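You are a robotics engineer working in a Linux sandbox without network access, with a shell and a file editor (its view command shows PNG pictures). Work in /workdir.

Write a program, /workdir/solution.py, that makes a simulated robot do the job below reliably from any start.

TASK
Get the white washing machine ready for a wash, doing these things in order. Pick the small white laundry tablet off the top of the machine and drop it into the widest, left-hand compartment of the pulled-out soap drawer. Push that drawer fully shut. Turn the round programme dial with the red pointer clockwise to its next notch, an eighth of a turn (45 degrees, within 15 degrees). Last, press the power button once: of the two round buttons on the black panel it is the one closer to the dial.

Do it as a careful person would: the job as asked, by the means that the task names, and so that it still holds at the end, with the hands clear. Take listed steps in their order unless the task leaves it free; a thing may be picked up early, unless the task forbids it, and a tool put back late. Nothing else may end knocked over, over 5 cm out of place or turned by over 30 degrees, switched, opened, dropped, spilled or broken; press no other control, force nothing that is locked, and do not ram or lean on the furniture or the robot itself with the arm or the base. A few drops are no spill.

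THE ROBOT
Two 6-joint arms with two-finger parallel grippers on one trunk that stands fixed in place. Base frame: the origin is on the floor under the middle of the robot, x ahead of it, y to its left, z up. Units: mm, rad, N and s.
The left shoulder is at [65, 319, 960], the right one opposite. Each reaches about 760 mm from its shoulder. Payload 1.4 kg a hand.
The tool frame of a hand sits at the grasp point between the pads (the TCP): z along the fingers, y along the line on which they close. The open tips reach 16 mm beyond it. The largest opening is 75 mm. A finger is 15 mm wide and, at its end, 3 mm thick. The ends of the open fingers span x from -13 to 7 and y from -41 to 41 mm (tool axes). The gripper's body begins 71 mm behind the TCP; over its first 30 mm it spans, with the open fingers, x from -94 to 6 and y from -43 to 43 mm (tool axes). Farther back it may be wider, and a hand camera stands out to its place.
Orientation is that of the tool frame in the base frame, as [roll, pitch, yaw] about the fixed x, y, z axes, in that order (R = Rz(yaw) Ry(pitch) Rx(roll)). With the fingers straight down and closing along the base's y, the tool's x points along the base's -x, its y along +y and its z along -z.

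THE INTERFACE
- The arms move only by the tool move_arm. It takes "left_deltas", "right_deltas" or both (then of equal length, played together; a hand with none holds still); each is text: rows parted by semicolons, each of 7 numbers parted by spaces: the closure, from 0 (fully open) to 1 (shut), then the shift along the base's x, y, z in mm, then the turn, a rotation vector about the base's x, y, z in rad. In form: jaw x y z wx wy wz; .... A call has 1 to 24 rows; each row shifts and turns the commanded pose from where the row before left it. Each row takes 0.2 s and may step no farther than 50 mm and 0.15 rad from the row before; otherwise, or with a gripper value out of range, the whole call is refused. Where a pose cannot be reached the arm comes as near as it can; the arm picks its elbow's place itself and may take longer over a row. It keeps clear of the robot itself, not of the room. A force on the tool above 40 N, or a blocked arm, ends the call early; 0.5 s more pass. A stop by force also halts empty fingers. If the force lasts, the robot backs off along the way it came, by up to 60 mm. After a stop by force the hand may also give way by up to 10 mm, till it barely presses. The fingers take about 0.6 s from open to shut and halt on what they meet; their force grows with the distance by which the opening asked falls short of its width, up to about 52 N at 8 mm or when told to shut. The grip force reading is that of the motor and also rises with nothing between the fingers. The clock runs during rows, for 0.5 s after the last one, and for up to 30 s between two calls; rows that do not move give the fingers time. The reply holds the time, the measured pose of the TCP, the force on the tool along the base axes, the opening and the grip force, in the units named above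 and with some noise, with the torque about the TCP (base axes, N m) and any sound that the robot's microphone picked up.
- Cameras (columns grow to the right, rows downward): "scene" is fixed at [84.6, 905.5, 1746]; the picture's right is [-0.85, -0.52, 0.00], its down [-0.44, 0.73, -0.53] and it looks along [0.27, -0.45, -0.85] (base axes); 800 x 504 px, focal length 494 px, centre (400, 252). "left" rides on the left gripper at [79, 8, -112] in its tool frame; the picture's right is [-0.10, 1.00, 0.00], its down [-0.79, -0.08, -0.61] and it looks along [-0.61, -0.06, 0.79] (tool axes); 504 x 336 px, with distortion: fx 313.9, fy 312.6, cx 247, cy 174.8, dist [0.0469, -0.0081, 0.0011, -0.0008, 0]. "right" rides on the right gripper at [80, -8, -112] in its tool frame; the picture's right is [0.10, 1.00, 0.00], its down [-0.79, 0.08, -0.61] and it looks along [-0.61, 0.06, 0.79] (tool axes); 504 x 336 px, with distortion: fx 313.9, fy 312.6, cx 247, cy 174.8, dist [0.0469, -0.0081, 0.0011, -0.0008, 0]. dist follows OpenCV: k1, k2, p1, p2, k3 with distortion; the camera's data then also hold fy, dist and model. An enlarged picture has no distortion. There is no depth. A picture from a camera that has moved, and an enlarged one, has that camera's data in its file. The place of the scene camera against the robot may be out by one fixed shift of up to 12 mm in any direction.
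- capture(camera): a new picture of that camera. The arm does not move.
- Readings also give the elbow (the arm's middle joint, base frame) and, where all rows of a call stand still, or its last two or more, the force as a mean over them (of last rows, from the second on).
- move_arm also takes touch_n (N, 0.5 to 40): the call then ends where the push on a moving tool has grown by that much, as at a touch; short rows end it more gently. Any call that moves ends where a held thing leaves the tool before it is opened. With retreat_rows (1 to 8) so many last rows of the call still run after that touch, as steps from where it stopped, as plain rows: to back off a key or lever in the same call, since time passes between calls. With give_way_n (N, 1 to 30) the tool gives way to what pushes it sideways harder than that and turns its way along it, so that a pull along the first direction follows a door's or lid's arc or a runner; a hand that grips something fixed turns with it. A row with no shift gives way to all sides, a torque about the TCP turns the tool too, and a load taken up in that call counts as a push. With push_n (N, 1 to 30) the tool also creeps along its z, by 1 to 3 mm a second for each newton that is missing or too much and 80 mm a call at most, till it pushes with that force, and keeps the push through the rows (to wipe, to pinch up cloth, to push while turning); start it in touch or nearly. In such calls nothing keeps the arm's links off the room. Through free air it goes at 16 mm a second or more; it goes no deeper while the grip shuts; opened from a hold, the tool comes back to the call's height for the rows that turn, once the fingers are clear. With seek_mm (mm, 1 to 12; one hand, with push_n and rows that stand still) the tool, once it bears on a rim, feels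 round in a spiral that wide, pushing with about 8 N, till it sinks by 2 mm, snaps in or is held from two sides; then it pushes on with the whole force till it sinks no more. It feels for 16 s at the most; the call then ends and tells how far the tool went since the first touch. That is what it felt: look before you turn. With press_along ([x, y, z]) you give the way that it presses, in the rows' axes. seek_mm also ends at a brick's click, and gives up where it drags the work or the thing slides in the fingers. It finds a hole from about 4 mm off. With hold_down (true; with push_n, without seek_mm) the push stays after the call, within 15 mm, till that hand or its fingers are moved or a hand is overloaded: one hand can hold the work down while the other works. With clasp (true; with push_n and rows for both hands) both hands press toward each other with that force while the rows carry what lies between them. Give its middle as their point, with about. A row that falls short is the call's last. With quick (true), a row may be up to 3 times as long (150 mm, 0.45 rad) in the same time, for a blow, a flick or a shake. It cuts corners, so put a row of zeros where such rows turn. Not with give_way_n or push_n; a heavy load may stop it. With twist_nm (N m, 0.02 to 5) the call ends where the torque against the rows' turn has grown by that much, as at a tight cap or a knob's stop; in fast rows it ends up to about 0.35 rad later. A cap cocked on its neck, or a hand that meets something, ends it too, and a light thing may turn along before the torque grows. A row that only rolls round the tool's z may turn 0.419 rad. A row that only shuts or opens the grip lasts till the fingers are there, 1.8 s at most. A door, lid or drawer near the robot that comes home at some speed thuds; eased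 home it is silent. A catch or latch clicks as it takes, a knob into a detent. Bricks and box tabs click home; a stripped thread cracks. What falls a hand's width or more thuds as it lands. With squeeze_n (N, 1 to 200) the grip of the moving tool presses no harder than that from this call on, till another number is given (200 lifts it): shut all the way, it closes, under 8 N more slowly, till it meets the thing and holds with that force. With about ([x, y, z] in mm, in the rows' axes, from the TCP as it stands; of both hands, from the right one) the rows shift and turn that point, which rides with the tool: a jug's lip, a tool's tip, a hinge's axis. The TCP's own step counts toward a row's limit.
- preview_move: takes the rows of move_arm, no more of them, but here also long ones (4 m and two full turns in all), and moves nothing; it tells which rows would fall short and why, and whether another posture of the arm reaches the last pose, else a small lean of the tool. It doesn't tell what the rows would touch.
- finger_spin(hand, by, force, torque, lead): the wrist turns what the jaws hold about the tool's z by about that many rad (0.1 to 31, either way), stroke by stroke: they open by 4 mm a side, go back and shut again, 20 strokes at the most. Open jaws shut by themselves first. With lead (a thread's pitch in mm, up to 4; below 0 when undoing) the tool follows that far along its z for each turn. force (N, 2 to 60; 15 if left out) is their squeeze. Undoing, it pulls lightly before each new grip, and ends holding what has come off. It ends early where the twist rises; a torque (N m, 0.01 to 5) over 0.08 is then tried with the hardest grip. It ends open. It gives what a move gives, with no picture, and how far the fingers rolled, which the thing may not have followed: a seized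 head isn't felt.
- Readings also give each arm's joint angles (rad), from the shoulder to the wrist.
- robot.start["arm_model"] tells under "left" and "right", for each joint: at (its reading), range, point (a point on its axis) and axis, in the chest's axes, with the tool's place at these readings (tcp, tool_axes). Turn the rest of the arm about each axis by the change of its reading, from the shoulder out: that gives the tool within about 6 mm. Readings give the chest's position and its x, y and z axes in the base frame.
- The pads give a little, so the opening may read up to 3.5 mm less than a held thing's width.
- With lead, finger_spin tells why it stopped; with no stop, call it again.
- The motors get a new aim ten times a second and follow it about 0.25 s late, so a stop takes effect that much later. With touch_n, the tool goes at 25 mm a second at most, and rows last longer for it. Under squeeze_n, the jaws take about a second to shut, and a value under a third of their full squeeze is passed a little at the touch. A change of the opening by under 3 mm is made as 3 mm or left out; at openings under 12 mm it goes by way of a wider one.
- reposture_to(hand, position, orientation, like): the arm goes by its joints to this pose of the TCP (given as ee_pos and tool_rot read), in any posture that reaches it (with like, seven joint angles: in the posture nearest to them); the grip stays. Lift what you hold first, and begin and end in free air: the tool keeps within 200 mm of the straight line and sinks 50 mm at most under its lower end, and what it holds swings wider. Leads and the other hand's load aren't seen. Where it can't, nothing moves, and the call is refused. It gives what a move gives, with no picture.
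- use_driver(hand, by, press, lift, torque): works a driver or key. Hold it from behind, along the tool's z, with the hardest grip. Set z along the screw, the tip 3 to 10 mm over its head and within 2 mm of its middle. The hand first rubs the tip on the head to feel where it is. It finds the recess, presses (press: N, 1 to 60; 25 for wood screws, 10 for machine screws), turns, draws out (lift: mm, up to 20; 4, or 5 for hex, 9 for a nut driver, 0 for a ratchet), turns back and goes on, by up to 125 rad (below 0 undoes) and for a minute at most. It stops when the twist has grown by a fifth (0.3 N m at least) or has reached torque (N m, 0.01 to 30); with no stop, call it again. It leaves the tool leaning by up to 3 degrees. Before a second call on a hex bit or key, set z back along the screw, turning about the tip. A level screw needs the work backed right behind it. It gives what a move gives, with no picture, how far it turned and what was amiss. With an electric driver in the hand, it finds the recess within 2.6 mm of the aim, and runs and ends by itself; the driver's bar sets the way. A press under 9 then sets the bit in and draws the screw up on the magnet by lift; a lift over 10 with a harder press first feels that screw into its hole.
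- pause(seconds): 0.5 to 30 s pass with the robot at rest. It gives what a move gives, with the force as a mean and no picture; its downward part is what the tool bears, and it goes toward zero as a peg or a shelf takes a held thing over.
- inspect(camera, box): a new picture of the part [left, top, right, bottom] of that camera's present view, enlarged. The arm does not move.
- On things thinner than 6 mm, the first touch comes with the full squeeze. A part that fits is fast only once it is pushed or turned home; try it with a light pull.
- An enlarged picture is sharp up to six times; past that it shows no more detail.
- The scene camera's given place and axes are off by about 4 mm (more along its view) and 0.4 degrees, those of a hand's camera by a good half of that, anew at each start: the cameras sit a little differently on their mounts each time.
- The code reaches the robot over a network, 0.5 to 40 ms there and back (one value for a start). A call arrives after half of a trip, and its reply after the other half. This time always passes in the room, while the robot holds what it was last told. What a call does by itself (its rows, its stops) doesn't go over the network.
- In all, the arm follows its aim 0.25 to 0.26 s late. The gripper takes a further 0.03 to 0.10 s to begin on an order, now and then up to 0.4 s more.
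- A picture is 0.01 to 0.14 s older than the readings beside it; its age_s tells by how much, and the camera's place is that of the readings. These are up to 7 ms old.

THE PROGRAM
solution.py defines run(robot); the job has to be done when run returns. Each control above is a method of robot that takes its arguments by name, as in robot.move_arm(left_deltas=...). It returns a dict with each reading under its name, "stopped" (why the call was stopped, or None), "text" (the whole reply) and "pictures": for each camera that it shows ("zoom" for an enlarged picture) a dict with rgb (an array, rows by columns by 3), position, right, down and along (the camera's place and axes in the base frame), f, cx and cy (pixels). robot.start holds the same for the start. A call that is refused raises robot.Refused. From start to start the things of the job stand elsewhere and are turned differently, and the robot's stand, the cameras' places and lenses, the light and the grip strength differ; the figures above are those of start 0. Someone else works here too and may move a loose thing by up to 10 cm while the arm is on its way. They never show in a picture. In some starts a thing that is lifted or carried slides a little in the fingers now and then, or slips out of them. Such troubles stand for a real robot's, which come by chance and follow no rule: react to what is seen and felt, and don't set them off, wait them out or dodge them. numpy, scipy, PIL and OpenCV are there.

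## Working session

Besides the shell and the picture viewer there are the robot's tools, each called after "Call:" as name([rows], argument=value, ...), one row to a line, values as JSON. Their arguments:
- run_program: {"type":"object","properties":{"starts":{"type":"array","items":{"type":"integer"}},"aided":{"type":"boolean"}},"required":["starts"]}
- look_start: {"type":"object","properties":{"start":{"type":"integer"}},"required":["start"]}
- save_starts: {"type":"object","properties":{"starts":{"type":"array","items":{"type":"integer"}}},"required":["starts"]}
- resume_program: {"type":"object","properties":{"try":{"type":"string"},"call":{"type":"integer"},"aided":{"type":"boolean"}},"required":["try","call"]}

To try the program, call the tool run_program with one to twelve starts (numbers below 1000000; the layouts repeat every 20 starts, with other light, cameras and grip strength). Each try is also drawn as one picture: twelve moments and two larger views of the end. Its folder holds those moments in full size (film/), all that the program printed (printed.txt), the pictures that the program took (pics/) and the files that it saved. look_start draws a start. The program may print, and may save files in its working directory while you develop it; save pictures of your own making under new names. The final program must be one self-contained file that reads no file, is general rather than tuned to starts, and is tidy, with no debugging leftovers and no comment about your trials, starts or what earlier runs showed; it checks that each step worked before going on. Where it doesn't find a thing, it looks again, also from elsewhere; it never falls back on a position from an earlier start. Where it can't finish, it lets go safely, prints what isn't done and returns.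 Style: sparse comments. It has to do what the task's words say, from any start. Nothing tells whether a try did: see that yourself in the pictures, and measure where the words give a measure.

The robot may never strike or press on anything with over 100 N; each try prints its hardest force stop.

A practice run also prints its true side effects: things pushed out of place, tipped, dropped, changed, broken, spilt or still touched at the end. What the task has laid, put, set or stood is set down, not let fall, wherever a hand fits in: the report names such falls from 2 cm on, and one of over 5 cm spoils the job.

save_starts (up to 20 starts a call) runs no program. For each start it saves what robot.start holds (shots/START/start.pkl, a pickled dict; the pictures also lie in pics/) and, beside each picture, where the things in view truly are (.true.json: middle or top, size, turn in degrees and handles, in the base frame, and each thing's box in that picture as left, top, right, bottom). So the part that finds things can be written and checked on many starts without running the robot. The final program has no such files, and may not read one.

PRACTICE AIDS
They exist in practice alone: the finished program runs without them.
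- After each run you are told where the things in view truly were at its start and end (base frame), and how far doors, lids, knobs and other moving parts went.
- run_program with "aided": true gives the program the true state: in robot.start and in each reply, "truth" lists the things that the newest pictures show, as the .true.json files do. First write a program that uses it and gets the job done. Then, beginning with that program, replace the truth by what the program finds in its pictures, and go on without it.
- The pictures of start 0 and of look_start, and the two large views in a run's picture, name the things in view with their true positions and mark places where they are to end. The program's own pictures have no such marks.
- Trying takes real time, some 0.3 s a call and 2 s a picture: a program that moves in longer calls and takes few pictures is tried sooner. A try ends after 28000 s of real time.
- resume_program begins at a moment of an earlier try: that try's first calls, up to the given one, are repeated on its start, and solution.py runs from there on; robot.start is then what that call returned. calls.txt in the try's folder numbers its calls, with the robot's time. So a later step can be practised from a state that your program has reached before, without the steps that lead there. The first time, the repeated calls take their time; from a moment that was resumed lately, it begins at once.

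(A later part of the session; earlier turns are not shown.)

View /tmp/m_scene0.png

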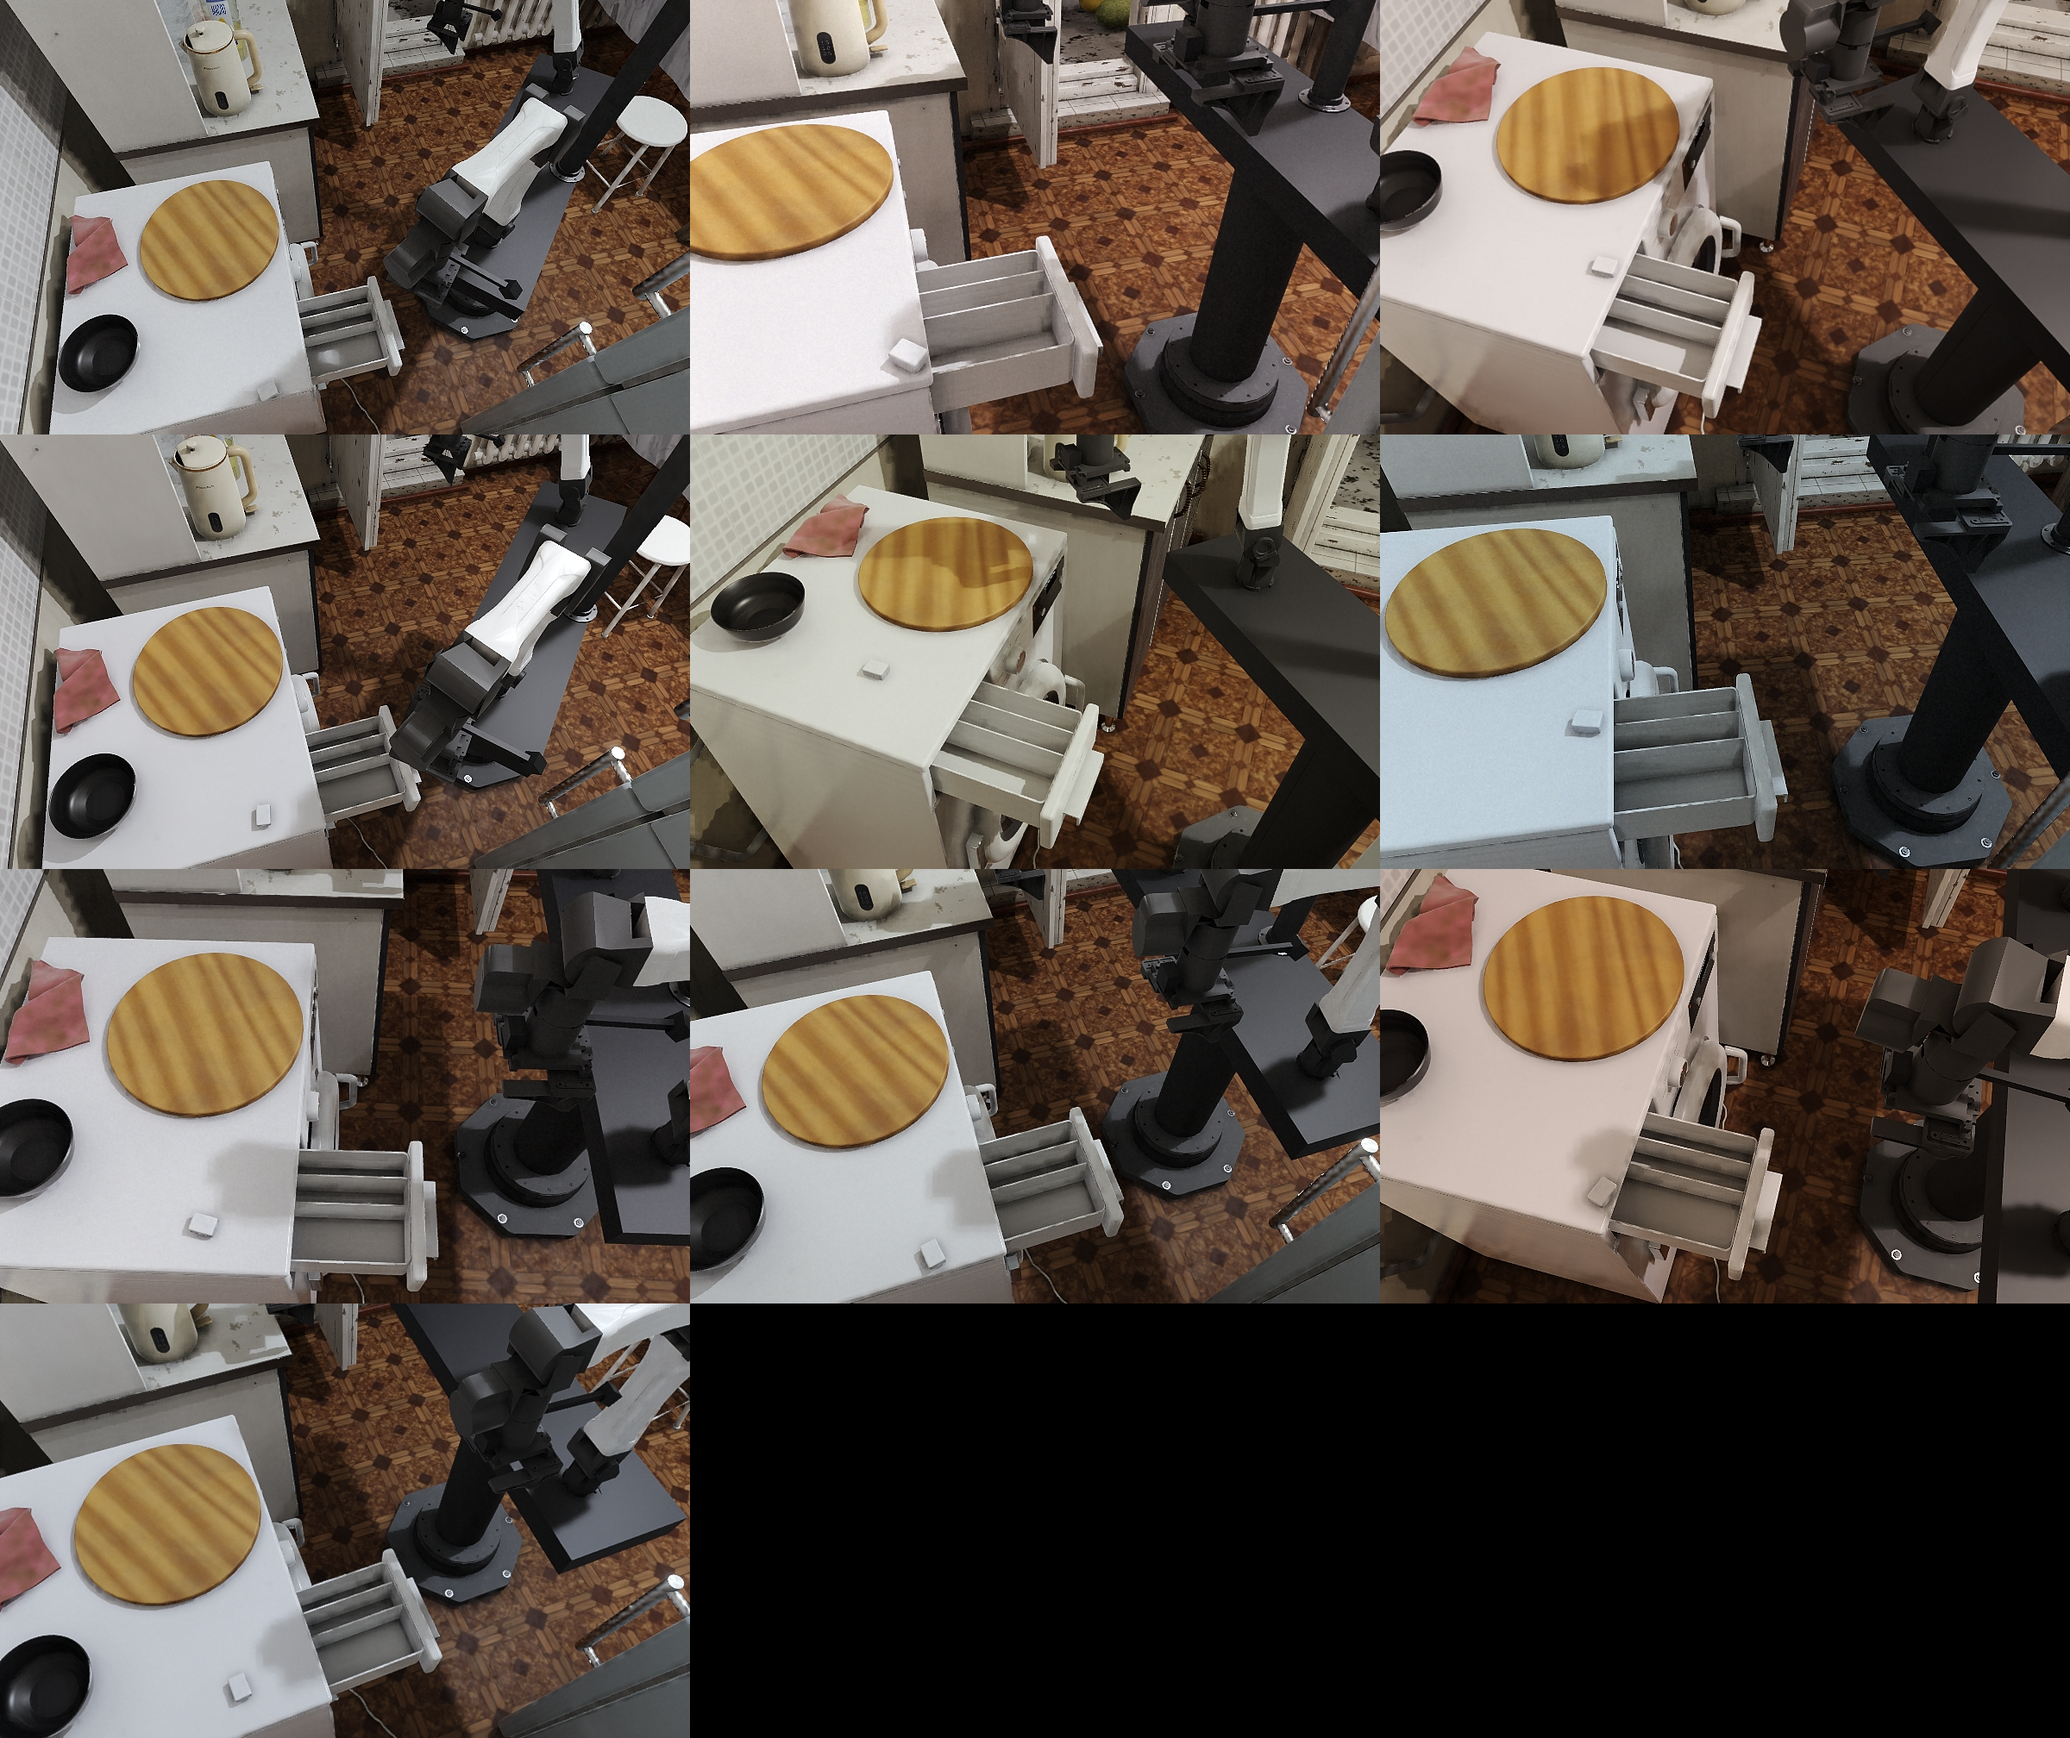

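View /tmp/m_scene1.png

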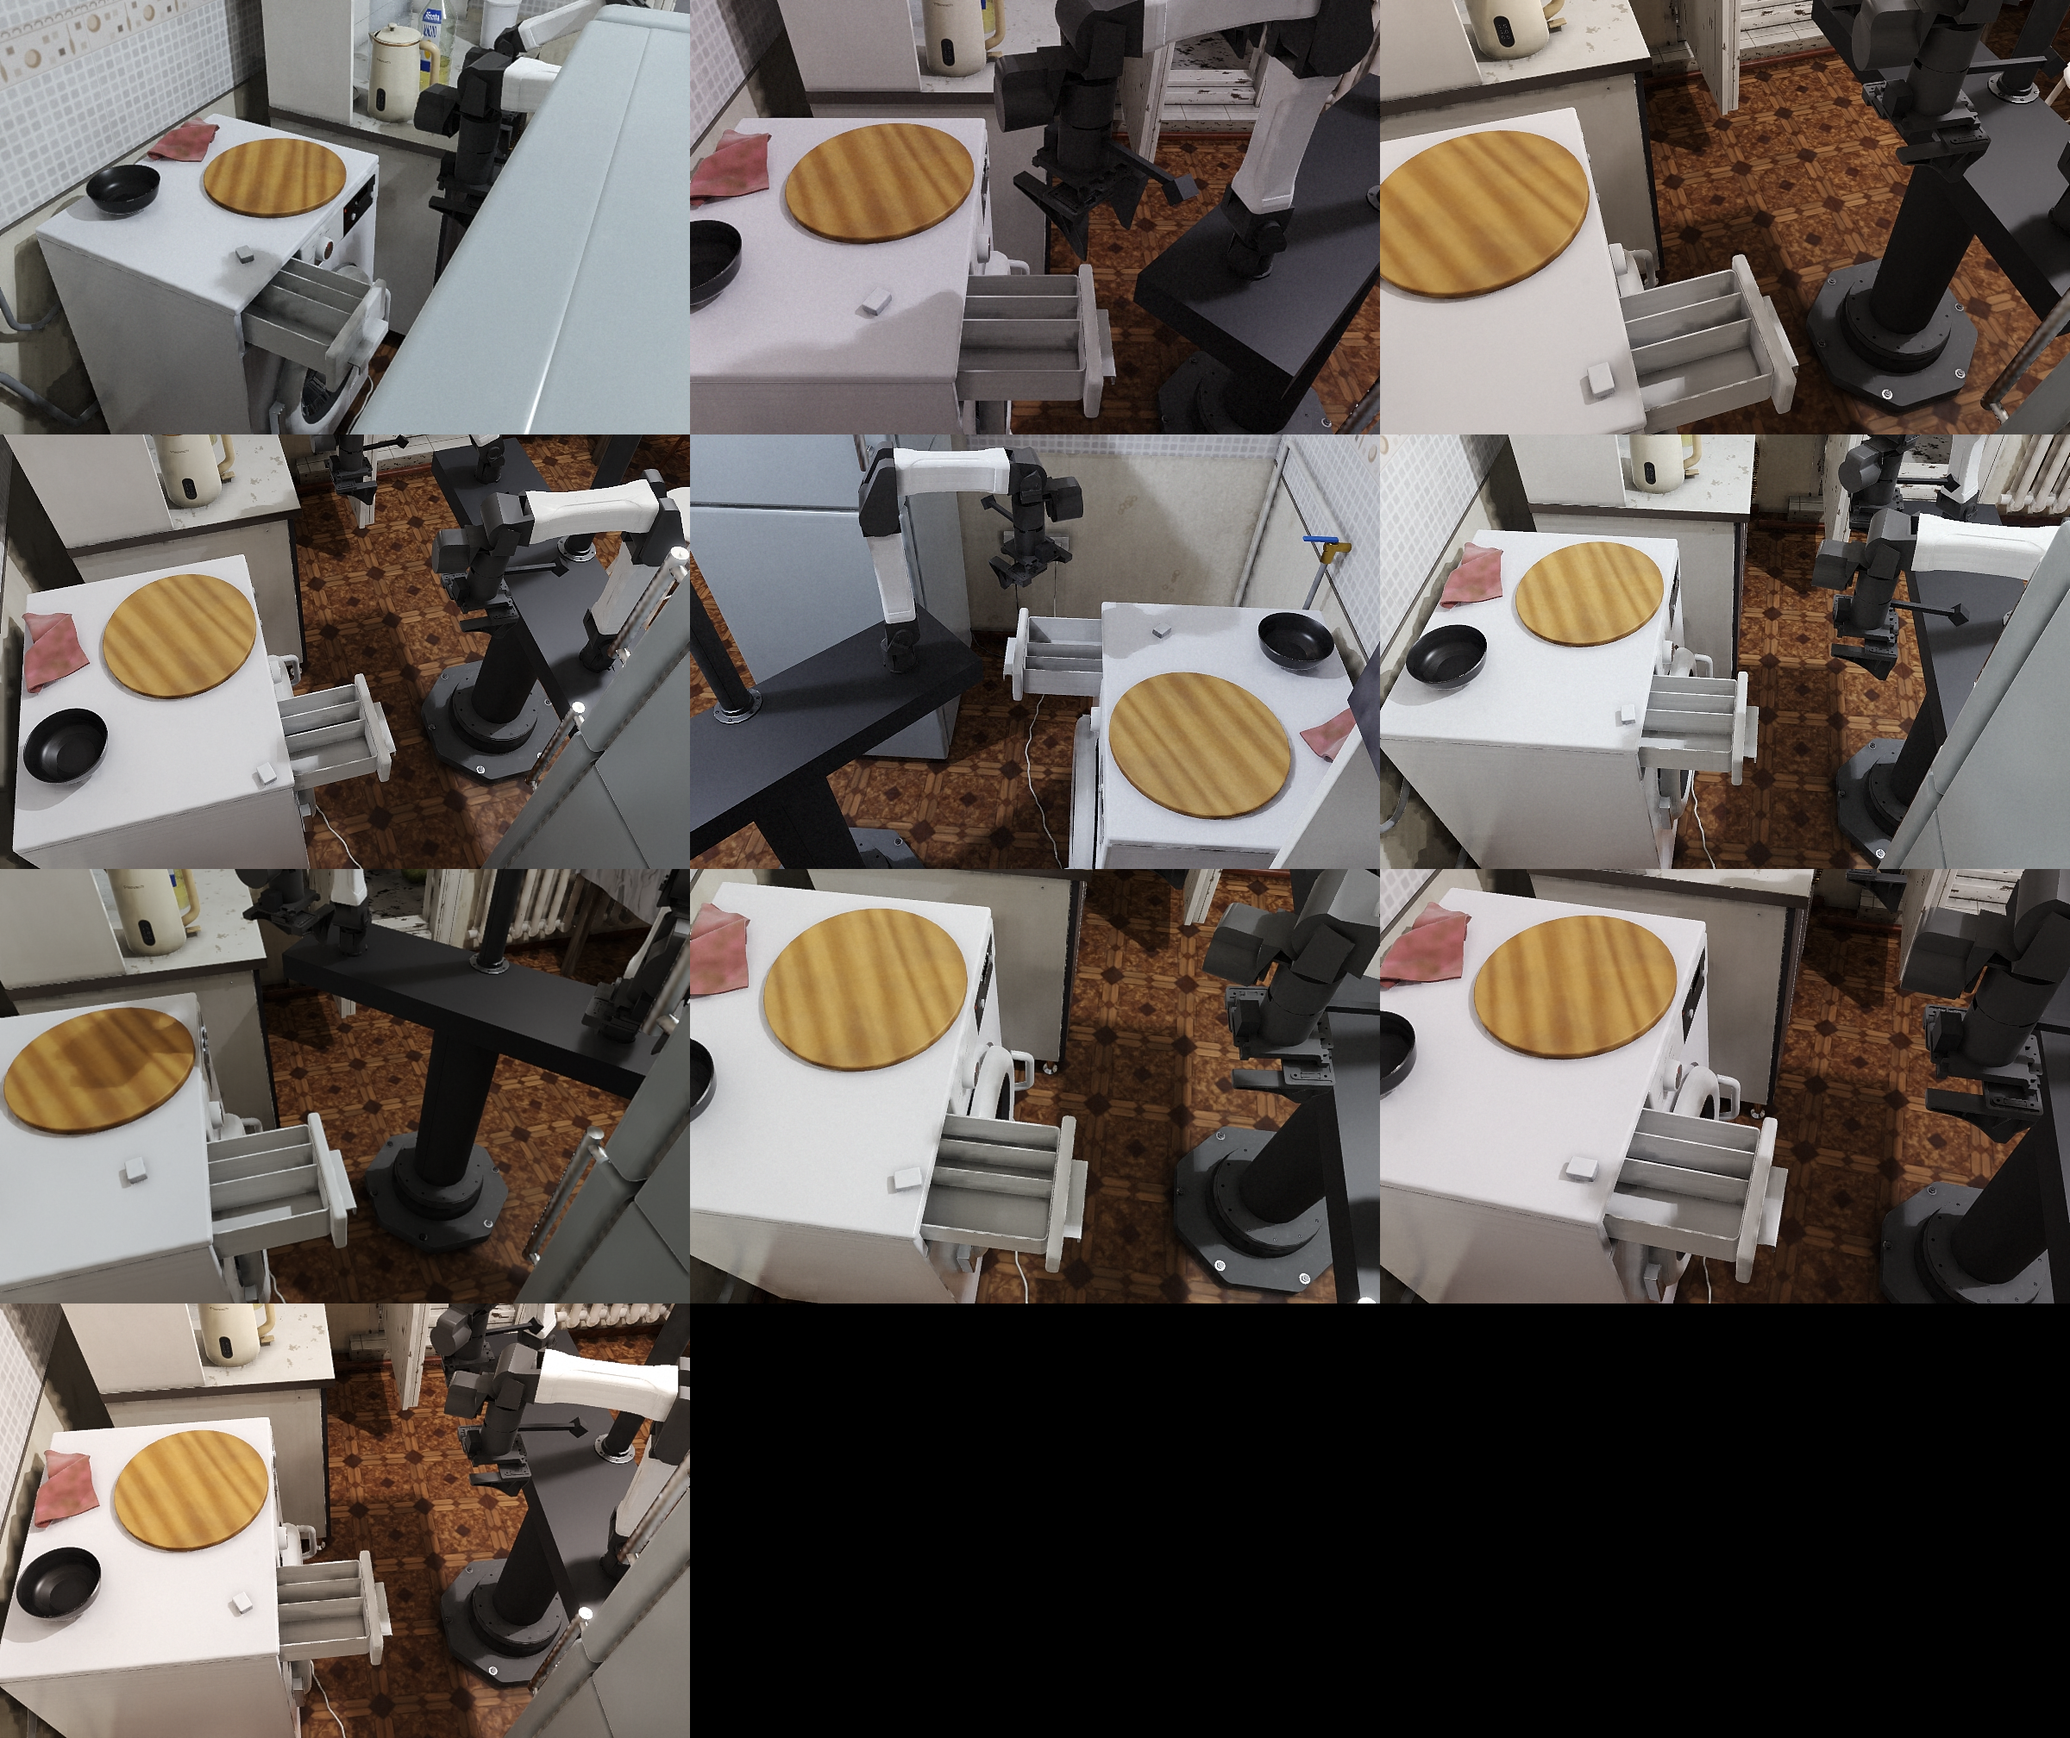

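View /tmp/m_left.png

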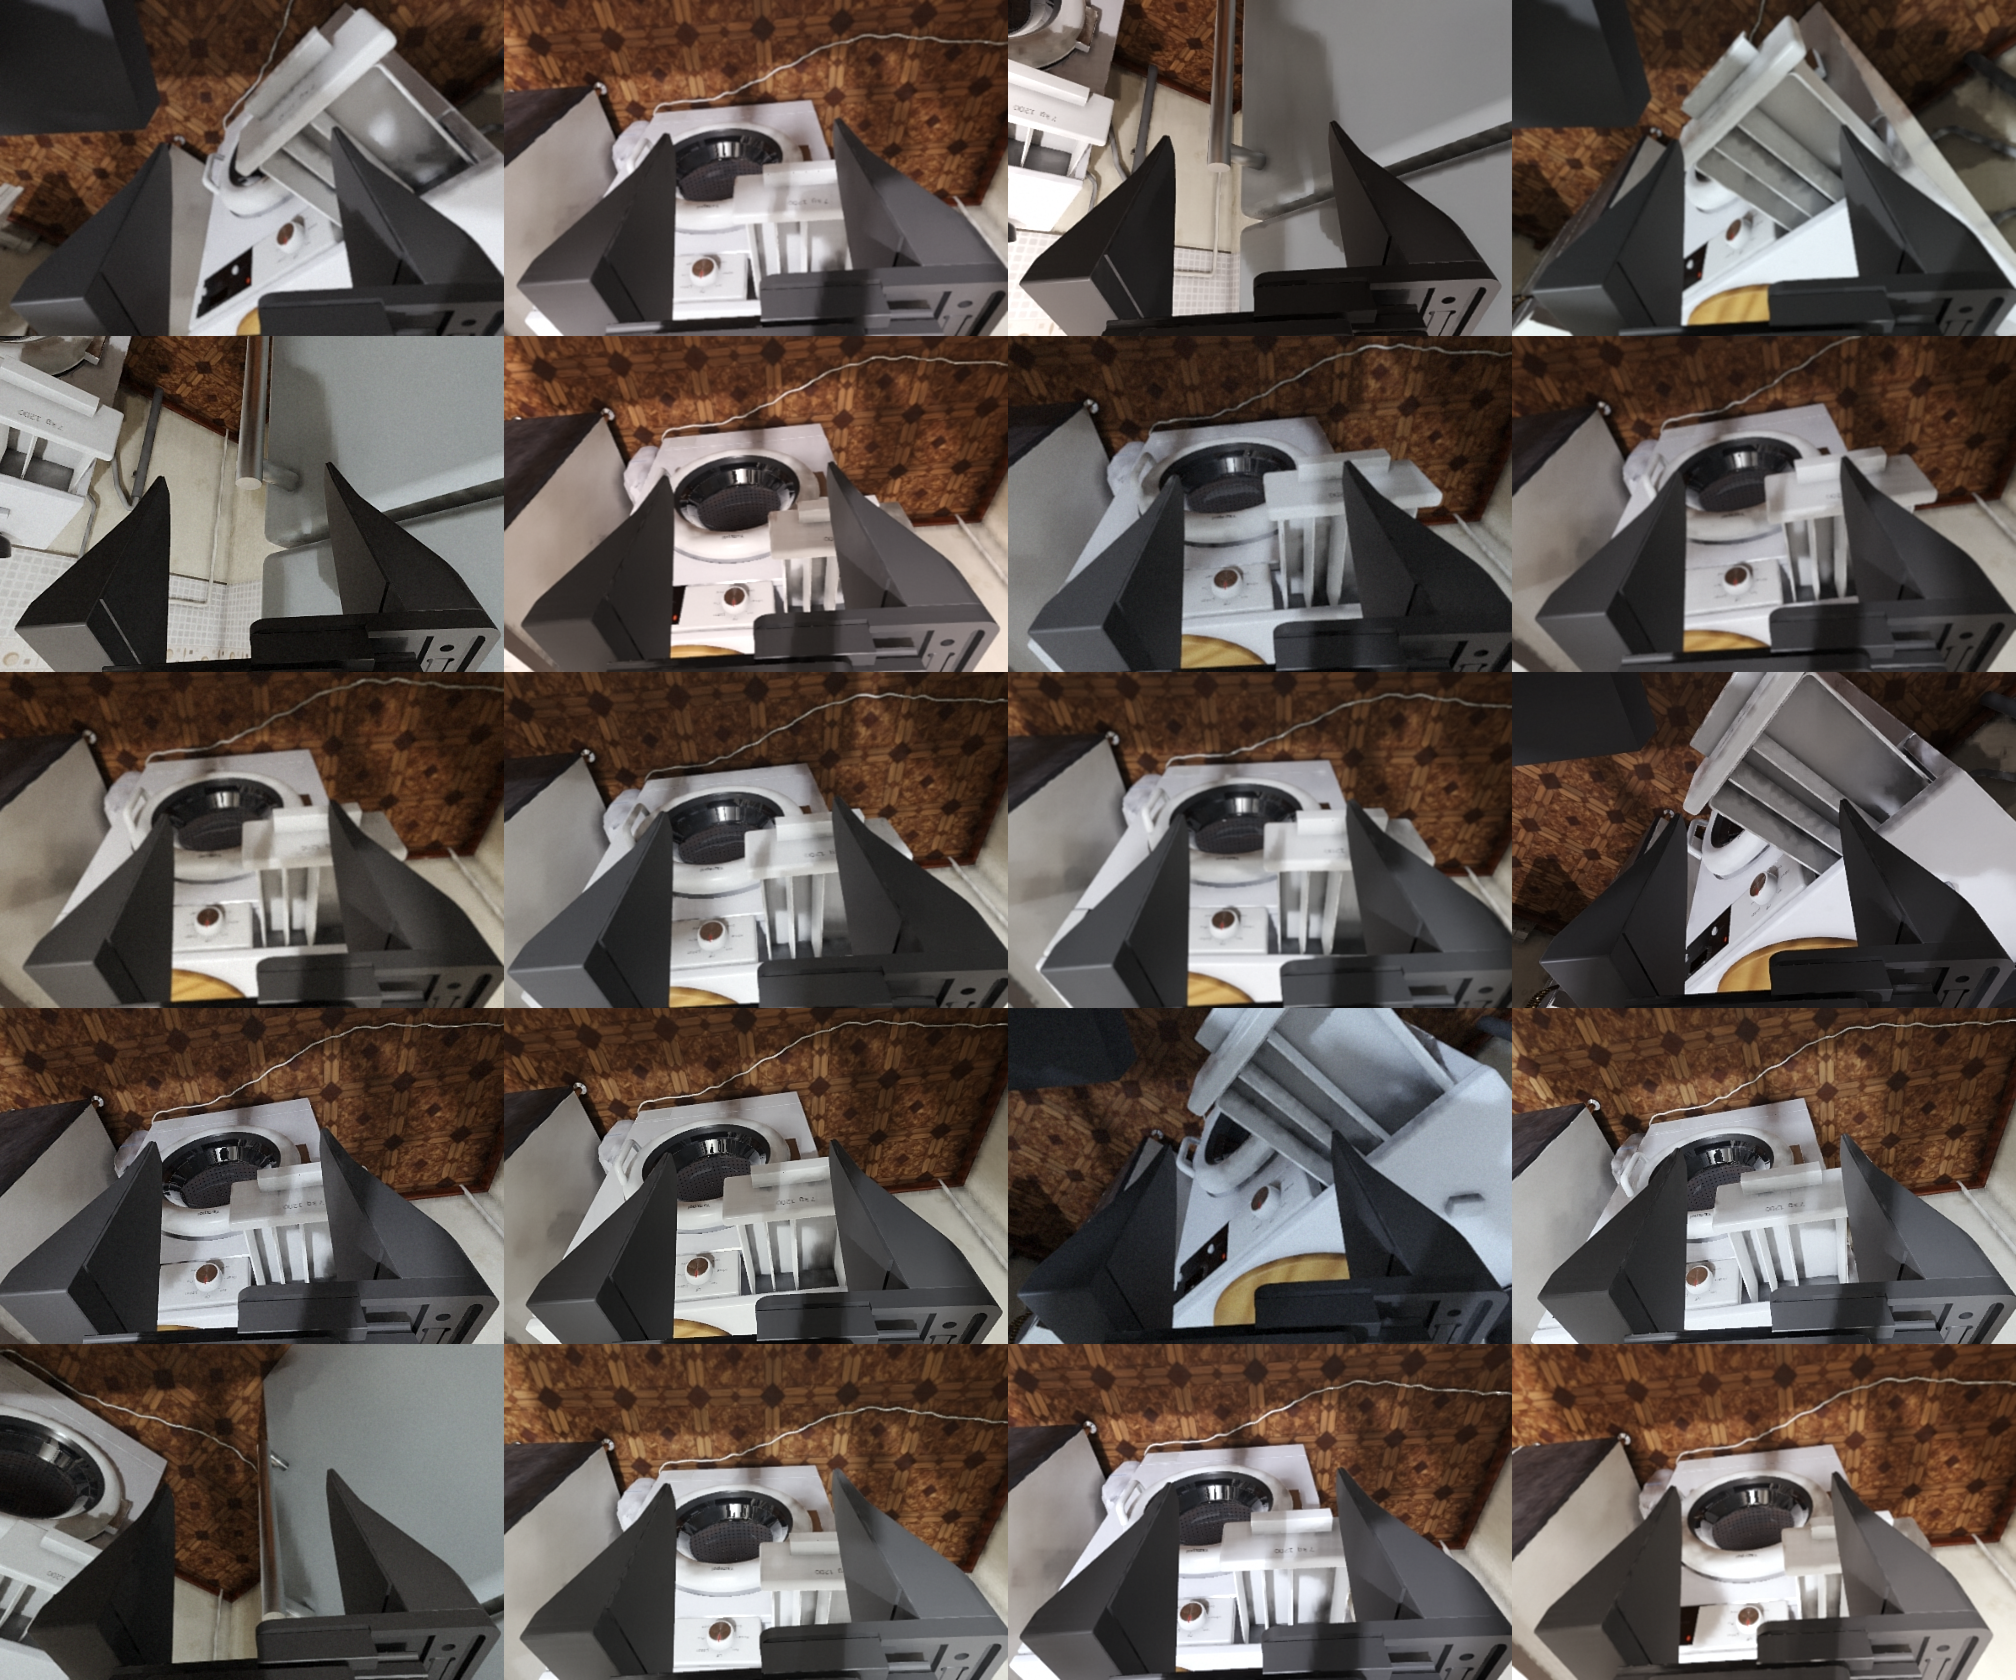

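```bash
mkdir -p /workdir/dev && cd /workdir/dev && cat > kin.py <<'EOF'
import time

import cv2
import numpy as np
from scipy import ndimage
from scipy.optimize import least_squares
from scipy.spatial.transform import Rotation

UP = np.array([0.0, 0.0, 1.0])


def turn(v):
    return Rotation.from_rotvec(np.asarray(v, float)).as_matrix()


def rotvec(R):
    return Rotation.from_matrix(R).as_rotvec()


def pose(R=None, p=(0, 0, 0)):
    T = np.eye(4)
    if R is not None:
        T[:3, :3] = R
    T[:3, 3] = p
    return T


def inverse(T):
    return pose(T[:3, :3].T, -T[:3, :3].T @ T[:3, 3])


def apply(T, pts):
    return np.asarray(pts, float) @ T[:3, :3].T + T[:3, 3]


def shifted(T, d):
    return pose(T[:3, :3], T[:3, 3] + d)


def aim(yaw, tilt, roll=0.0):
    """Tool axes for fingers heading along yaw, tilted up from straight down, then rolled (degrees)."""
    down = np.diag([-1.0, 1.0, -1.0])
    y, t, r = np.radians([yaw, tilt, roll])
    return turn([0, 0, y]) @ turn([0, -t, 0]) @ down @ turn([0, 0, r])


class Kinematics:
    """Closed-form model of one arm; the angles are yaw, three pitches, the wrist's swing and its roll."""

    def __init__(self, model, chest):
        use = [0, 1, 3, 4, 5, 6]
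        P = np.array(model["point"])[use] + chest
        A = np.array(model["axis"])[use]
        at = np.array(model["at"])[use]
        tool = np.array(model["tool_axes"]).T
        tcp = np.array(model["tcp"]) + chest
        wrist = P[5] + A[5] * ((P[4] - P[5]) @ A[5])
        self.base = np.array([P[0, 0], P[0, 1], P[1, 2]])
        self.r0 = np.linalg.norm(P[1] - self.base)
        self.upper, self.fore = np.linalg.norm(P[2] - P[1]), np.linalg.norm(P[3] - P[2])
        self.neck = np.linalg.norm(wrist - P[3])
        self.hand = tool.T @ (tcp - wrist)
        self.bend = 0.0
        here = self.solve(pose(tool, tcp))[0]
        sign = np.sign([A[0, 2], 1, 1, 1, A[4] @ np.cross(A[3], wrist - P[3]) * -1, A[5] @ tool[:, 2]])
        self.sign, self.zero = sign, here - sign * at
        ends = np.array(model["range"])[use] * sign[:, None] + self.zero[:, None]
        self.low, self.high = ends.min(1), ends.max(1)

    def solve(self, T):
        """Angles for a tool pose, and the mm of reach left over."""
        R = T[:3, :3]
        w = T[:3, 3] - R @ self.hand - self.base
        yaw = np.arctan2(w[1], w[0])
        c, s = np.cos(yaw), np.sin(yaw)
        L = np.array([[c, s, 0], [-s, c, 0], [0, 0, 1]]) @ R
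        swing = np.arcsin(np.clip(L[1, 2], -1, 1))
        pitch = np.arctan2(L[0, 2], L[2, 2])
        pitch += 2 * np.pi * (pitch < -np.pi / 2)
        roll = np.arctan2(L[1, 0], L[1, 1])
        r = np.hypot(w[0], w[1]) - self.r0 - self.neck * np.sin(pitch)
        h = w[2] - self.neck * np.cos(pitch)
        d = np.hypot(r, h)
        elbow = np.arccos(np.clip((d * d - self.upper ** 2 - self.fore ** 2) / (2 * self.upper * self.fore), -1, 1))
        shoulder = np.arctan2(r, h) - np.arctan2(self.fore * np.sin(elbow), self.upper + self.fore * np.cos(elbow))
        return np.array([yaw, shoulder, elbow, pitch - shoulder - elbow, swing, roll]), self.upper + self.fore - d

    def chain(self, q):
        """The tool pose and the places of shoulder, elbow and the two wrist joints."""
        out = np.array([np.cos(q[0]), np.sin(q[0]), 0.0])
        pts = [self.base + self.r0 * out]
        for length, a in zip((self.upper, self.fore, self.neck), np.cumsum(q[1:4])):
            pts.append(pts[-1] + length * (np.sin(a) * out + np.cos(a) * UP))
        R = turn([0, 0, q[0]]) @ turn([0, q[1:4].sum(), 0]) @ turn([-q[4], 0, 0]) @ turn([0, 0, q[5]])
        return pose(R, pts[-1] + R @ self.hand), np.array(pts)

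    def slack(self, q):
        return np.minimum(q - self.low, self.high - q).min()
EOF
cat > common.py <<'EOF'
import pickle, json, sys, glob, os
from kin import *
np.set_printoptions(precision=2, suppress=True, linewidth=170)
def load(s): return pickle.load(open(f'/workdir/shots/{s}/start.pkl','rb'))
def truth(s):
    t=json.load(open(f'/workdir/shots/{s}/pics/000_scene.true.json'))['things']
    return {x['name'].replace('washing machine ',''):x for x in t}
def true_machine(s):
    d=truth(s)['program dial']; a=d['axis']
    return pose(turn([0,0,np.arctan2(a[1],a[0])]),[d['pivot'][0],d['pivot'][1],0])
EOF
cat > t1.py <<'EOF'
from common import *
for s in (0,1,2):
    d=load(s)
    for h in('left','right'):
        K=Kinematics(d['arm_model'][h],np.array(d['chest position']))
        T=pose(Rotation.from_euler('xyz',d[h+'_tool_rot']).as_matrix(),d[h+'_ee_pos'])
        q,r=K.solve(T)
        print(h,K.base,round(K.r0,1),round(K.upper,1),round(K.fore,1),round(K.neck,1),K.hand,K.sign,K.zero,'\n  ',q,d[h+'_joint angles'],np.abs(K.chain(q)[0]-T).max().round(5),K.low,K.high)
for s in range(20):
    d=load(s); M=true_machine(s); t=truth(s)['laundry tablet']
    out=[]
    for h in('left','right'):
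        K=Kinematics(d['arm_model'][h],np.array(d['chest position']))
        p=np.array(t['centre']); yaw=np.degrees(np.arctan2(*(p-K.base)[1::-1]))
        ok=[th for th in range(0,90) if K.solve(pose(aim(yaw,th),p))[1]>3]
        out.append((round(yaw),ok[0] if ok else None))
    hd=np.degrees(np.arctan2(M[1,0],M[0,0]))
    print(s,round(hd),M[:2,3],'tablet',apply(inverse(M),t['centre']),round((t['yaw']-hd)%180),out)
EOF
python3 t1.py
```

```text
left [ 60. 300. 960.] 20.0 264.0 252.2 74.0 [ 44.03   0.03 166.28] [-1.  1.  1.  1.  1. -1.] [-0.   -0.   -0.24  0.24 -1.57 -0.  ] 
   [ 1.3  -0.03  1.44  1.72  0.01  1.3 ] [-1.3, -0.026, 0.0, 1.686, 1.48, 1.578, -1.299] 0.0 [-3.02 -1.54 -0.21 -1.3  -1.54 -2.06] [2.58 2.06 2.81 1.78 1.54 2.06]
right [  60. -300.  960.] 20.0 264.0 252.2 74.0 [ 44.     0.01 166.32] [ 1.  1.  1.  1. -1.  1.] [-0.    0.   -0.24  0.24  1.57 -0.  ] 
   [-0.    0.47  1.39  1.28 -0.01 -0.01] [-0.003, 0.468, 0.0, 1.628, 1.044, 1.578, -0.005] 0.0 [-2.58 -1.54 -0.21 -1.3  -1.54 -2.06] [3.02 2.06 2.81 1.78 1.54 2.06]
left [ 59.9 300.1 960.1] 20.0 264.0 252.3 74.0 [ 43.98  -0.04 166.28] [-1.  1.  1.  1.  1. -1.] [ 0.   -0.   -0.24  0.24 -1.57  0.  ] 
   [-0.19  0.12  1.29  1.73 -0.01 -0.19] [0.188, 0.115, 0.0, 1.534, 1.489, 1.564, 0.19] 0.0 [-3.02 -1.54 -0.21 -1.3  -1.54 -2.06] [2.58 2.06 2.81 1.78 1.54 2.06]
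right [  59.9 -299.9  960.1] 20.0 263.9 252.3 74.0 [ 44.01   0.01 166.27] [ 1.  1.  1.  1. -1.  1.] [ 0.    0.   -0.24  0.24  1.57 -0.  ] 
   [ 0.    0.47  1.39  1.29 -0.01 -0.01] [0.003, 0.469, 0.0, 1.628, 1.047, 1.578, -0.007] 0.0 [-2.58 -1.54 -0.21 -1.3  -1.54 -2.06] [3.02 2.06 2.81 1.78 1.54 2.06]
left [ 60.2 300.1 960. ] 20.0 264.0 252.2 74.1 [ 44.     0.07 166.27] [-1.  1.  1.  1.  1. -1.] [-0.   -0.   -0.24  0.24 -1.57 -0.  ] 
   [-0.17 -0.37  1.7   1.31 -0.04 -0.18] [0.168, -0.372, 0.0, 1.944, 1.072, 1.529, 0.182] 0.0 [-3.02 -1.54 -0.21 -1.3  -1.54 -2.06] [2.58 2.06 2.81 1.78 1.54 2.06]
right [  60.2 -299.9  960. ] 20.0 264.0 252.3 74.0 [ 43.91   0.06 166.25] [ 1.  1.  1.  1. -1.  1.] [ 0.   -0.   -0.24  0.24  1.57 -0.  ] 
   [ 0.05 -0.05  1.47  1.73  0.01  0.05] [0.052, -0.049, 0.0, 1.71, 1.494, 1.562, 0.051] 0.0 [-2.58 -1.54 -0.2  -1.3  -1.54 -2.06] [3.02 2.06 2.81 1.78 1.54 2.06]
0 45 [433. 589.] tablet [ 88.39 282.14 858.  ] 15 [(67, 31), (78, None)]
1 0 [723. 110.] tablet [ 23. 270. 858.] 137 [(7, 53), (45, None)]
2 -45 [ 554. -398.] tablet [ 27.58 154.86 858.  ] 3 [(-44, None), (-1, 36)]
3 45 [433. 518.] tablet [110.31 246.07 858.  ] 81 [(59, 18), (75, None)]
4 -45 [ 518. -363.] tablet [156.98 168.29 858.  ] 1 [(-44, None), (-5, 53)]
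5 0 [723. 110.] tablet [ 30. 160. 858.] 167 [(-2, 54), (39, None)]
6 0 [623. 210.] tablet [125. 232. 858.] 167 [(12, 56), (47, None)]
7 0 [673. 160.] tablet [105. 269. 858.] 103 [(10, 65), (45, None)]
8 0 [673. 160.] tablet [ 18. 242. 858.] 71 [(9, 40), (48, None)]
9 0 [623. 210.] tablet [128. 230. 858.] 96 [(11, 57), (47, None)]
10 0 [673. 160.] tablet [ 68. 172. 858.] 146 [(3, 50), (43, None)]
11 45 [433. 518.] tablet [122.33 183.14 858.  ] 63 [(53, 18), (72, None)]
12 0 [723. 110.] tablet [ 43. 234. 858.] 94 [(4, 58), (42, None)]
13 0 [723. 110.] tablet [ 49. 268. 858.] 107 [(6, 60), (44, None)]
14 45 [398. 554.] tablet [130.81 193.04 858.  ] 47 [(59, 23), (75, None)]
15 0 [723.  60.] tablet [ 29. 225. 858.] 103 [(-1, 53), (40, None)]
16 -45 [ 589. -292.] tablet [103.24 159.81 858.  ] 103 [(-38, None), (4, 61)]
17 0 [723. 110.] tablet [ 27. 220. 858.] 19 [(2, 53), (42, None)]
18 0 [723. 110.] tablet [ 43. 231. 858.] 0 [(3, 58), (42, None)]
19 0 [723. 110.] tablet [ 65. 194. 858.] 118 [(0, 64), (40, None)]
```

```bash
cd /workdir/dev && cat > probe1.py <<'EOF'

import pickle
class A:
    def __init__(s, robot, side):
        s.robot, s.side = robot, side
        s.kin = Kinematics(robot.start['arm_model'][side], np.array(robot.start['chest position']))
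        s.r = robot.start
        s.cmd = s.read()
        s.jaw = 0
    def read(s):
        return pose(Rotation.from_euler('xyz', s.r[s.side+'_tool_rot']).as_matrix(), s.r[s.side+'_ee_pos'])
    def go(s, T, step=25, **kw):
        d = T[:3,3]-s.cmd[:3,3]; w = rotvec(T[:3,:3]@s.cmd[:3,:3].T)
        n = int(max(np.linalg.norm(d)/step, np.linalg.norm(w)/0.1))+1
        rows = [' '.join(f'{v:.5f}' for v in [s.jaw,*(d/n),*(w/n)])]*n + [f'{s.jaw} 0 0 0 0 0 0']*2
        while rows:
            s.r = s.robot.move_arm(**{s.side+'_deltas': ';'.join(rows[:24])}, **kw); rows = rows[24:]
        s.cmd = T
        m = s.read()
        print(s.side, 'err', np.round(m[:3,3]-T[:3,3],1), np.round(np.degrees(rotvec(m[:3,:3]@T[:3,:3].T)),1), s.r['stopped'], s.r[s.side+'_contact_force'], list(s.r['pictures']))
LOG=[]
def keep(tag, r):
    LOG.append((tag, r)); pickle.dump(LOG, open('log.pkl','wb'))
def run(robot):
    import os; print(os.getcwd())
    t = {x['name'].replace('washing machine ',''):x for x in robot.start['truth']}
    d = t['program dial']; a = d['axis']
    M = pose(turn([0,0,np.arctan2(a[1],a[0])]), [d['pivot'][0], d['pivot'][1], 0])
    keep('start', robot.start)
    c = robot.start['pictures']['scene']
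    def zoom(p, half):
        v = apply(M,p)-c['position']; u = np.array([v@c['right'], v@c['down']])/(v@c['along'])*c['f']+[c['cx'],c['cy']]
        u = np.clip(u,[half,half*.63],[800-half,504-half*.63])
        r = robot.inspect(camera='scene', box=[int(u[0]-half),int(u[1]-half*.63),int(u[0]+half),int(u[1]+half*.63)])
        keep('zoom', r); return r
    r = zoom([-60,190,810],180); print(r['text']); print({k:v for k,v in r['pictures']['zoom'].items() if k!='rgb'}, r['pictures']['zoom']['rgb'].shape)
    zoom([0,-100,780],130)
    L = A(robot,'left')
    for p,yaw,tilt in [([-220,160,950],0,15),([-180,20,900],-20,35),([-140,-40,820],-25,50),([-100,0,800],-15,70),([-180,20,920],-20,35),([-100,230,930],5,20),([0,230,930],5,35)]:
        L.go(M@pose(aim(yaw,tilt),p))
        keep('move', L.r)
        if p[1]==-40: print(L.r['text'])
        keep('hand', robot.inspect(camera='left', box=[0,0,504,336]))
    r=LOG[-1][1]; print({k:v for k,v in r['pictures']['zoom'].items() if k!='rgb'}, r['pictures']['zoom']['rgb'].shape)
EOF
cat kin.py probe1.py > ../solution.py
```

```text
(no output)
```

Call:
run_program(starts=[8], aided=true)

```text
start 8: the program ran to its end; ended at 15 s after 16 calls; force stops 0; side effects: none; picture: runs/002_start8/film.png
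truly, at the start (base frame, mm): laundry tablet middle [691.0, 402.0, 858.0], turned 71.0 degrees; washing machine soap drawer inside top [587.0, 384.0, 741.0], turned -90.0 degrees; washing machine soap drawer middle [564.0, 341.0, 770.0], slid to 190.0 (shut 0.0, open 200.0); washing machine program dial middle [663.0, 160.0, 776.0], turned to 0.0 degrees (shut 0.0, open 315.0); washing machine power button middle [671.0, 5.0, 760.0], slid to -0.0 (shut 0.0, open 2.0); washing machine start button middle [671.0, -100.0, 760.0], slid to -0.0 (shut 0.0, open 2.0)
truly, at the end (base frame, mm): laundry tablet middle [691.0, 402.0, 858.0], turned 71.0 degrees; washing machine soap drawer inside top [587.0, 384.0, 741.0], turned -90.0 degrees; washing machine soap drawer middle [564.0, 341.0, 770.0], slid to 190.0 (shut 0.0, open 200.0); washing machine program dial middle [663.0, 160.0, 776.0], turned to 0.0 degrees (shut 0.0, open 315.0); washing machine power button middle [671.0, 5.0, 760.0], slid to -0.0 (shut 0.0, open 2.0); washing machine start button middle [671.0, -100.0, 760.0], slid to -0.0 (shut 0.0, open 2.0); round wooden board middle [844.0, 61.0, 858.0], turned -60.0 degrees
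truly, parts that move: washing machine soap drawer slides from 0 (shut) to 200 (open) mm: 190 at the start, 190 to 190 on the way, 190 at the end; washing machine program dial turns from 0 (shut) to 315 (open) degrees: 0 at the start, 0 to 0 on the way, 0 at the end; washing machine power button slides from 0 (shut) to 2 (open) mm: -0 at the start, -0 to -0 on the way, -0 at the end; washing machine start button slides from 0 (shut) to 2 (open) mm: -0 at the start, -0 to -0 on the way, -0 at the end; kettle lid turns from 0 (shut) to 82 (open) degrees: -0 at the start, -0 to -0 on the way, -0 at the end; washing machine door turns from 0 (shut) to 130 (open) degrees: 0 at the start, 0 to 0 on the way, 0 at the end
/workdir/runs/002_start8
2.22 times; it has an f, cx and cy of its own
{'position': array([ 457.3,  579.4, 1661.7]), 'right': array([-0.968 , -0.2509,  0.    ]), 'down': array([-0.2257,  0.8709, -0.4366]), 'along': array([ 0.1096, -0.4227, -0.8996]), 'f': 1537.2, 'cx': 564.3, 'cy': 13.3, 'age_s': 0.051} (504, 800, 3)
left err [-5.1 -0.9  1.6] [0.5 0.3 0.6] None [-3.8, -0.3, -0.8] []
left err [2.3 1.8 7.3] [-0.3 -0.5  0.7] None [0.2, 0.5, 2.0] []
left err [2.2 1.5 6.6] [ 0.1 -0.4  0.4] None [0.3, 1.0, 1.9] []
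time: 6.8
left_ee_pos: [535.2, 121.5, 826.6]
left_tool_rot: [3.134, 0.878, 2.707]
left_contact_force: [0.3, 1.0, 1.9]
left_mean force: [-0.33, 0.97, 2.08]
left_wrist_torque: [0.03, 0.04, -0.03]
left_width: 75.0
left_finger_force: 0.0
left_joint angles: [0.344, 0.572, 0.0, 1.967, -0.274, 1.508, -0.058]
left_elbow: [213.0, 245.0, 1181.9]
right_ee_pos: [397.7, -297.5, 884.5]
right_tool_rot: [3.134, 0.002, -3.131]
right_contact_force: [0.2, -0.8, -0.8]
right_mean force: [0.05, 0.11, 0.24]
right_wrist_torque: [0.01, 0.01, 0.01]
right_width: 75.0
right_finger_force: 0.0
right_joint angles: [0.005, 0.468, 0.0, 1.628, 1.044, 1.564, -0.005]
right_elbow: [198.9, -299.0, 1196.0]
left joints allow a turn about the tool's z of: [1.92, -2.094]
chest position: [-0.1, 0.2, 959.9]
chest axes: [[1.0, 0.0, 0.0], [0.0, 1.0, 0.0], [0.0, 0.0, 1.0]]
left err [ 1.  -3.5  5.6] [ 0.4 -0.1 -0.4] None [-0.7, -0.7, 2.5] []
left err [-2.   0.8 -7.9] [0.1 0.9 0.4] None [0.1, -0.4, -1.6] []
left err [ 1.1 -2.   6. ] [-0.  -0.7 -0.4] None [-1.2, 0.1, 0.1] []
left err [-59.8   1.5  10.5] [-0.5  7.7  0. ] None [-1.0, 0.4, 1.9] []
{'position': array([ 490.4,  388.3, 1003.1]), 'right': array([2.000e-04, 9.988e-01, 4.840e-02]), 'down': array([ 0.4228, -0.0439,  0.9051]), 'along': array([ 0.9062,  0.0202, -0.4223]), 'f': 312.5, 'cx': 246.9, 'cy': 172.6, 'age_s': 0.022} (332, 504, 3)
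```

```bash
cd /workdir/runs/002_start8; ls . pics film; cat calls.txt | head -20; cd /workdir/dev; cat > mont.py <<'EOF'
import sys, numpy as np, cv2
def montage(ims, cols, w, out):
    R=[]
    for im in ims:
        R.append(cv2.resize(im,(w,int(im.shape[0]*w/im.shape[1])),interpolation=cv2.INTER_AREA if im.shape[1]>w else cv2.INTER_CUBIC))
    h=max(r.shape[0] for r in R)
    R=[np.pad(r,((0,h-r.shape[0]),(0,0),(0,0))) for r in R]
    while len(R)%cols: R.append(R[0]*0)
    cv2.imwrite(out,np.vstack([np.hstack(R[i:i+cols]) for i in range(0,len(R),cols)])[...,::-1])
if __name__=='__main__':
    montage([cv2.imread(f)[...,::-1] for f in sys.argv[4:]],int(sys.argv[1]),int(sys.argv[2]),sys.argv[3])
EOF
python3 -c "
from mont import *
import pickle
L=pickle.load(open('../runs/002_start8/log.pkl','rb'))
montage([r['pictures']['zoom']['rgb'] for t,r in L if t=='zoom'],2,800,'/tmp/a.png')
montage([r['pictures']['zoom']['rgb'] for t,r in L if t=='hand'],3,504,'/tmp/b.png')
"
```

```text
.:
calls.txt
film
film.png
log.pkl
pics
printed.txt
solution.py

film:
00_0s.png
01_0s.png
02_7s.png
03_7s.png
04_7s.png
05_7s.png
06_14s.png
07_14s.png
08_14s.png
09_14s.png
10_15s.png
11_15s.png

pics:
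000_left.json
000_left.png
000_right.json
000_right.png
000_scene.json
000_scene.png
001_zoom.json
001_zoom.png
002_zoom.json
002_zoom.png
004_zoom.json
004_zoom.png
006_zoom.json
006_zoom.png
009_zoom.json
009_zoom.png
011_zoom.json
011_zoom.png
013_zoom.json
013_zoom.png
016_zoom.json
016_zoom.png
018_zoom.json
018_zoom.png
1 0.0 s inspect
2 0.1 s inspect
3 2.6 s move_arm
4 2.6 s inspect
5 4.9 s move_arm
6 4.9 s inspect
7 6.8 s move_arm
8 6.8 s inspect
9 8.5 s move_arm
10 8.5 s inspect
11 10.8 s move_arm
12 10.8 s inspect
13 13.5 s move_arm
14 13.6 s inspect
15 14.9 s move_arm
16 14.9 s inspect
```

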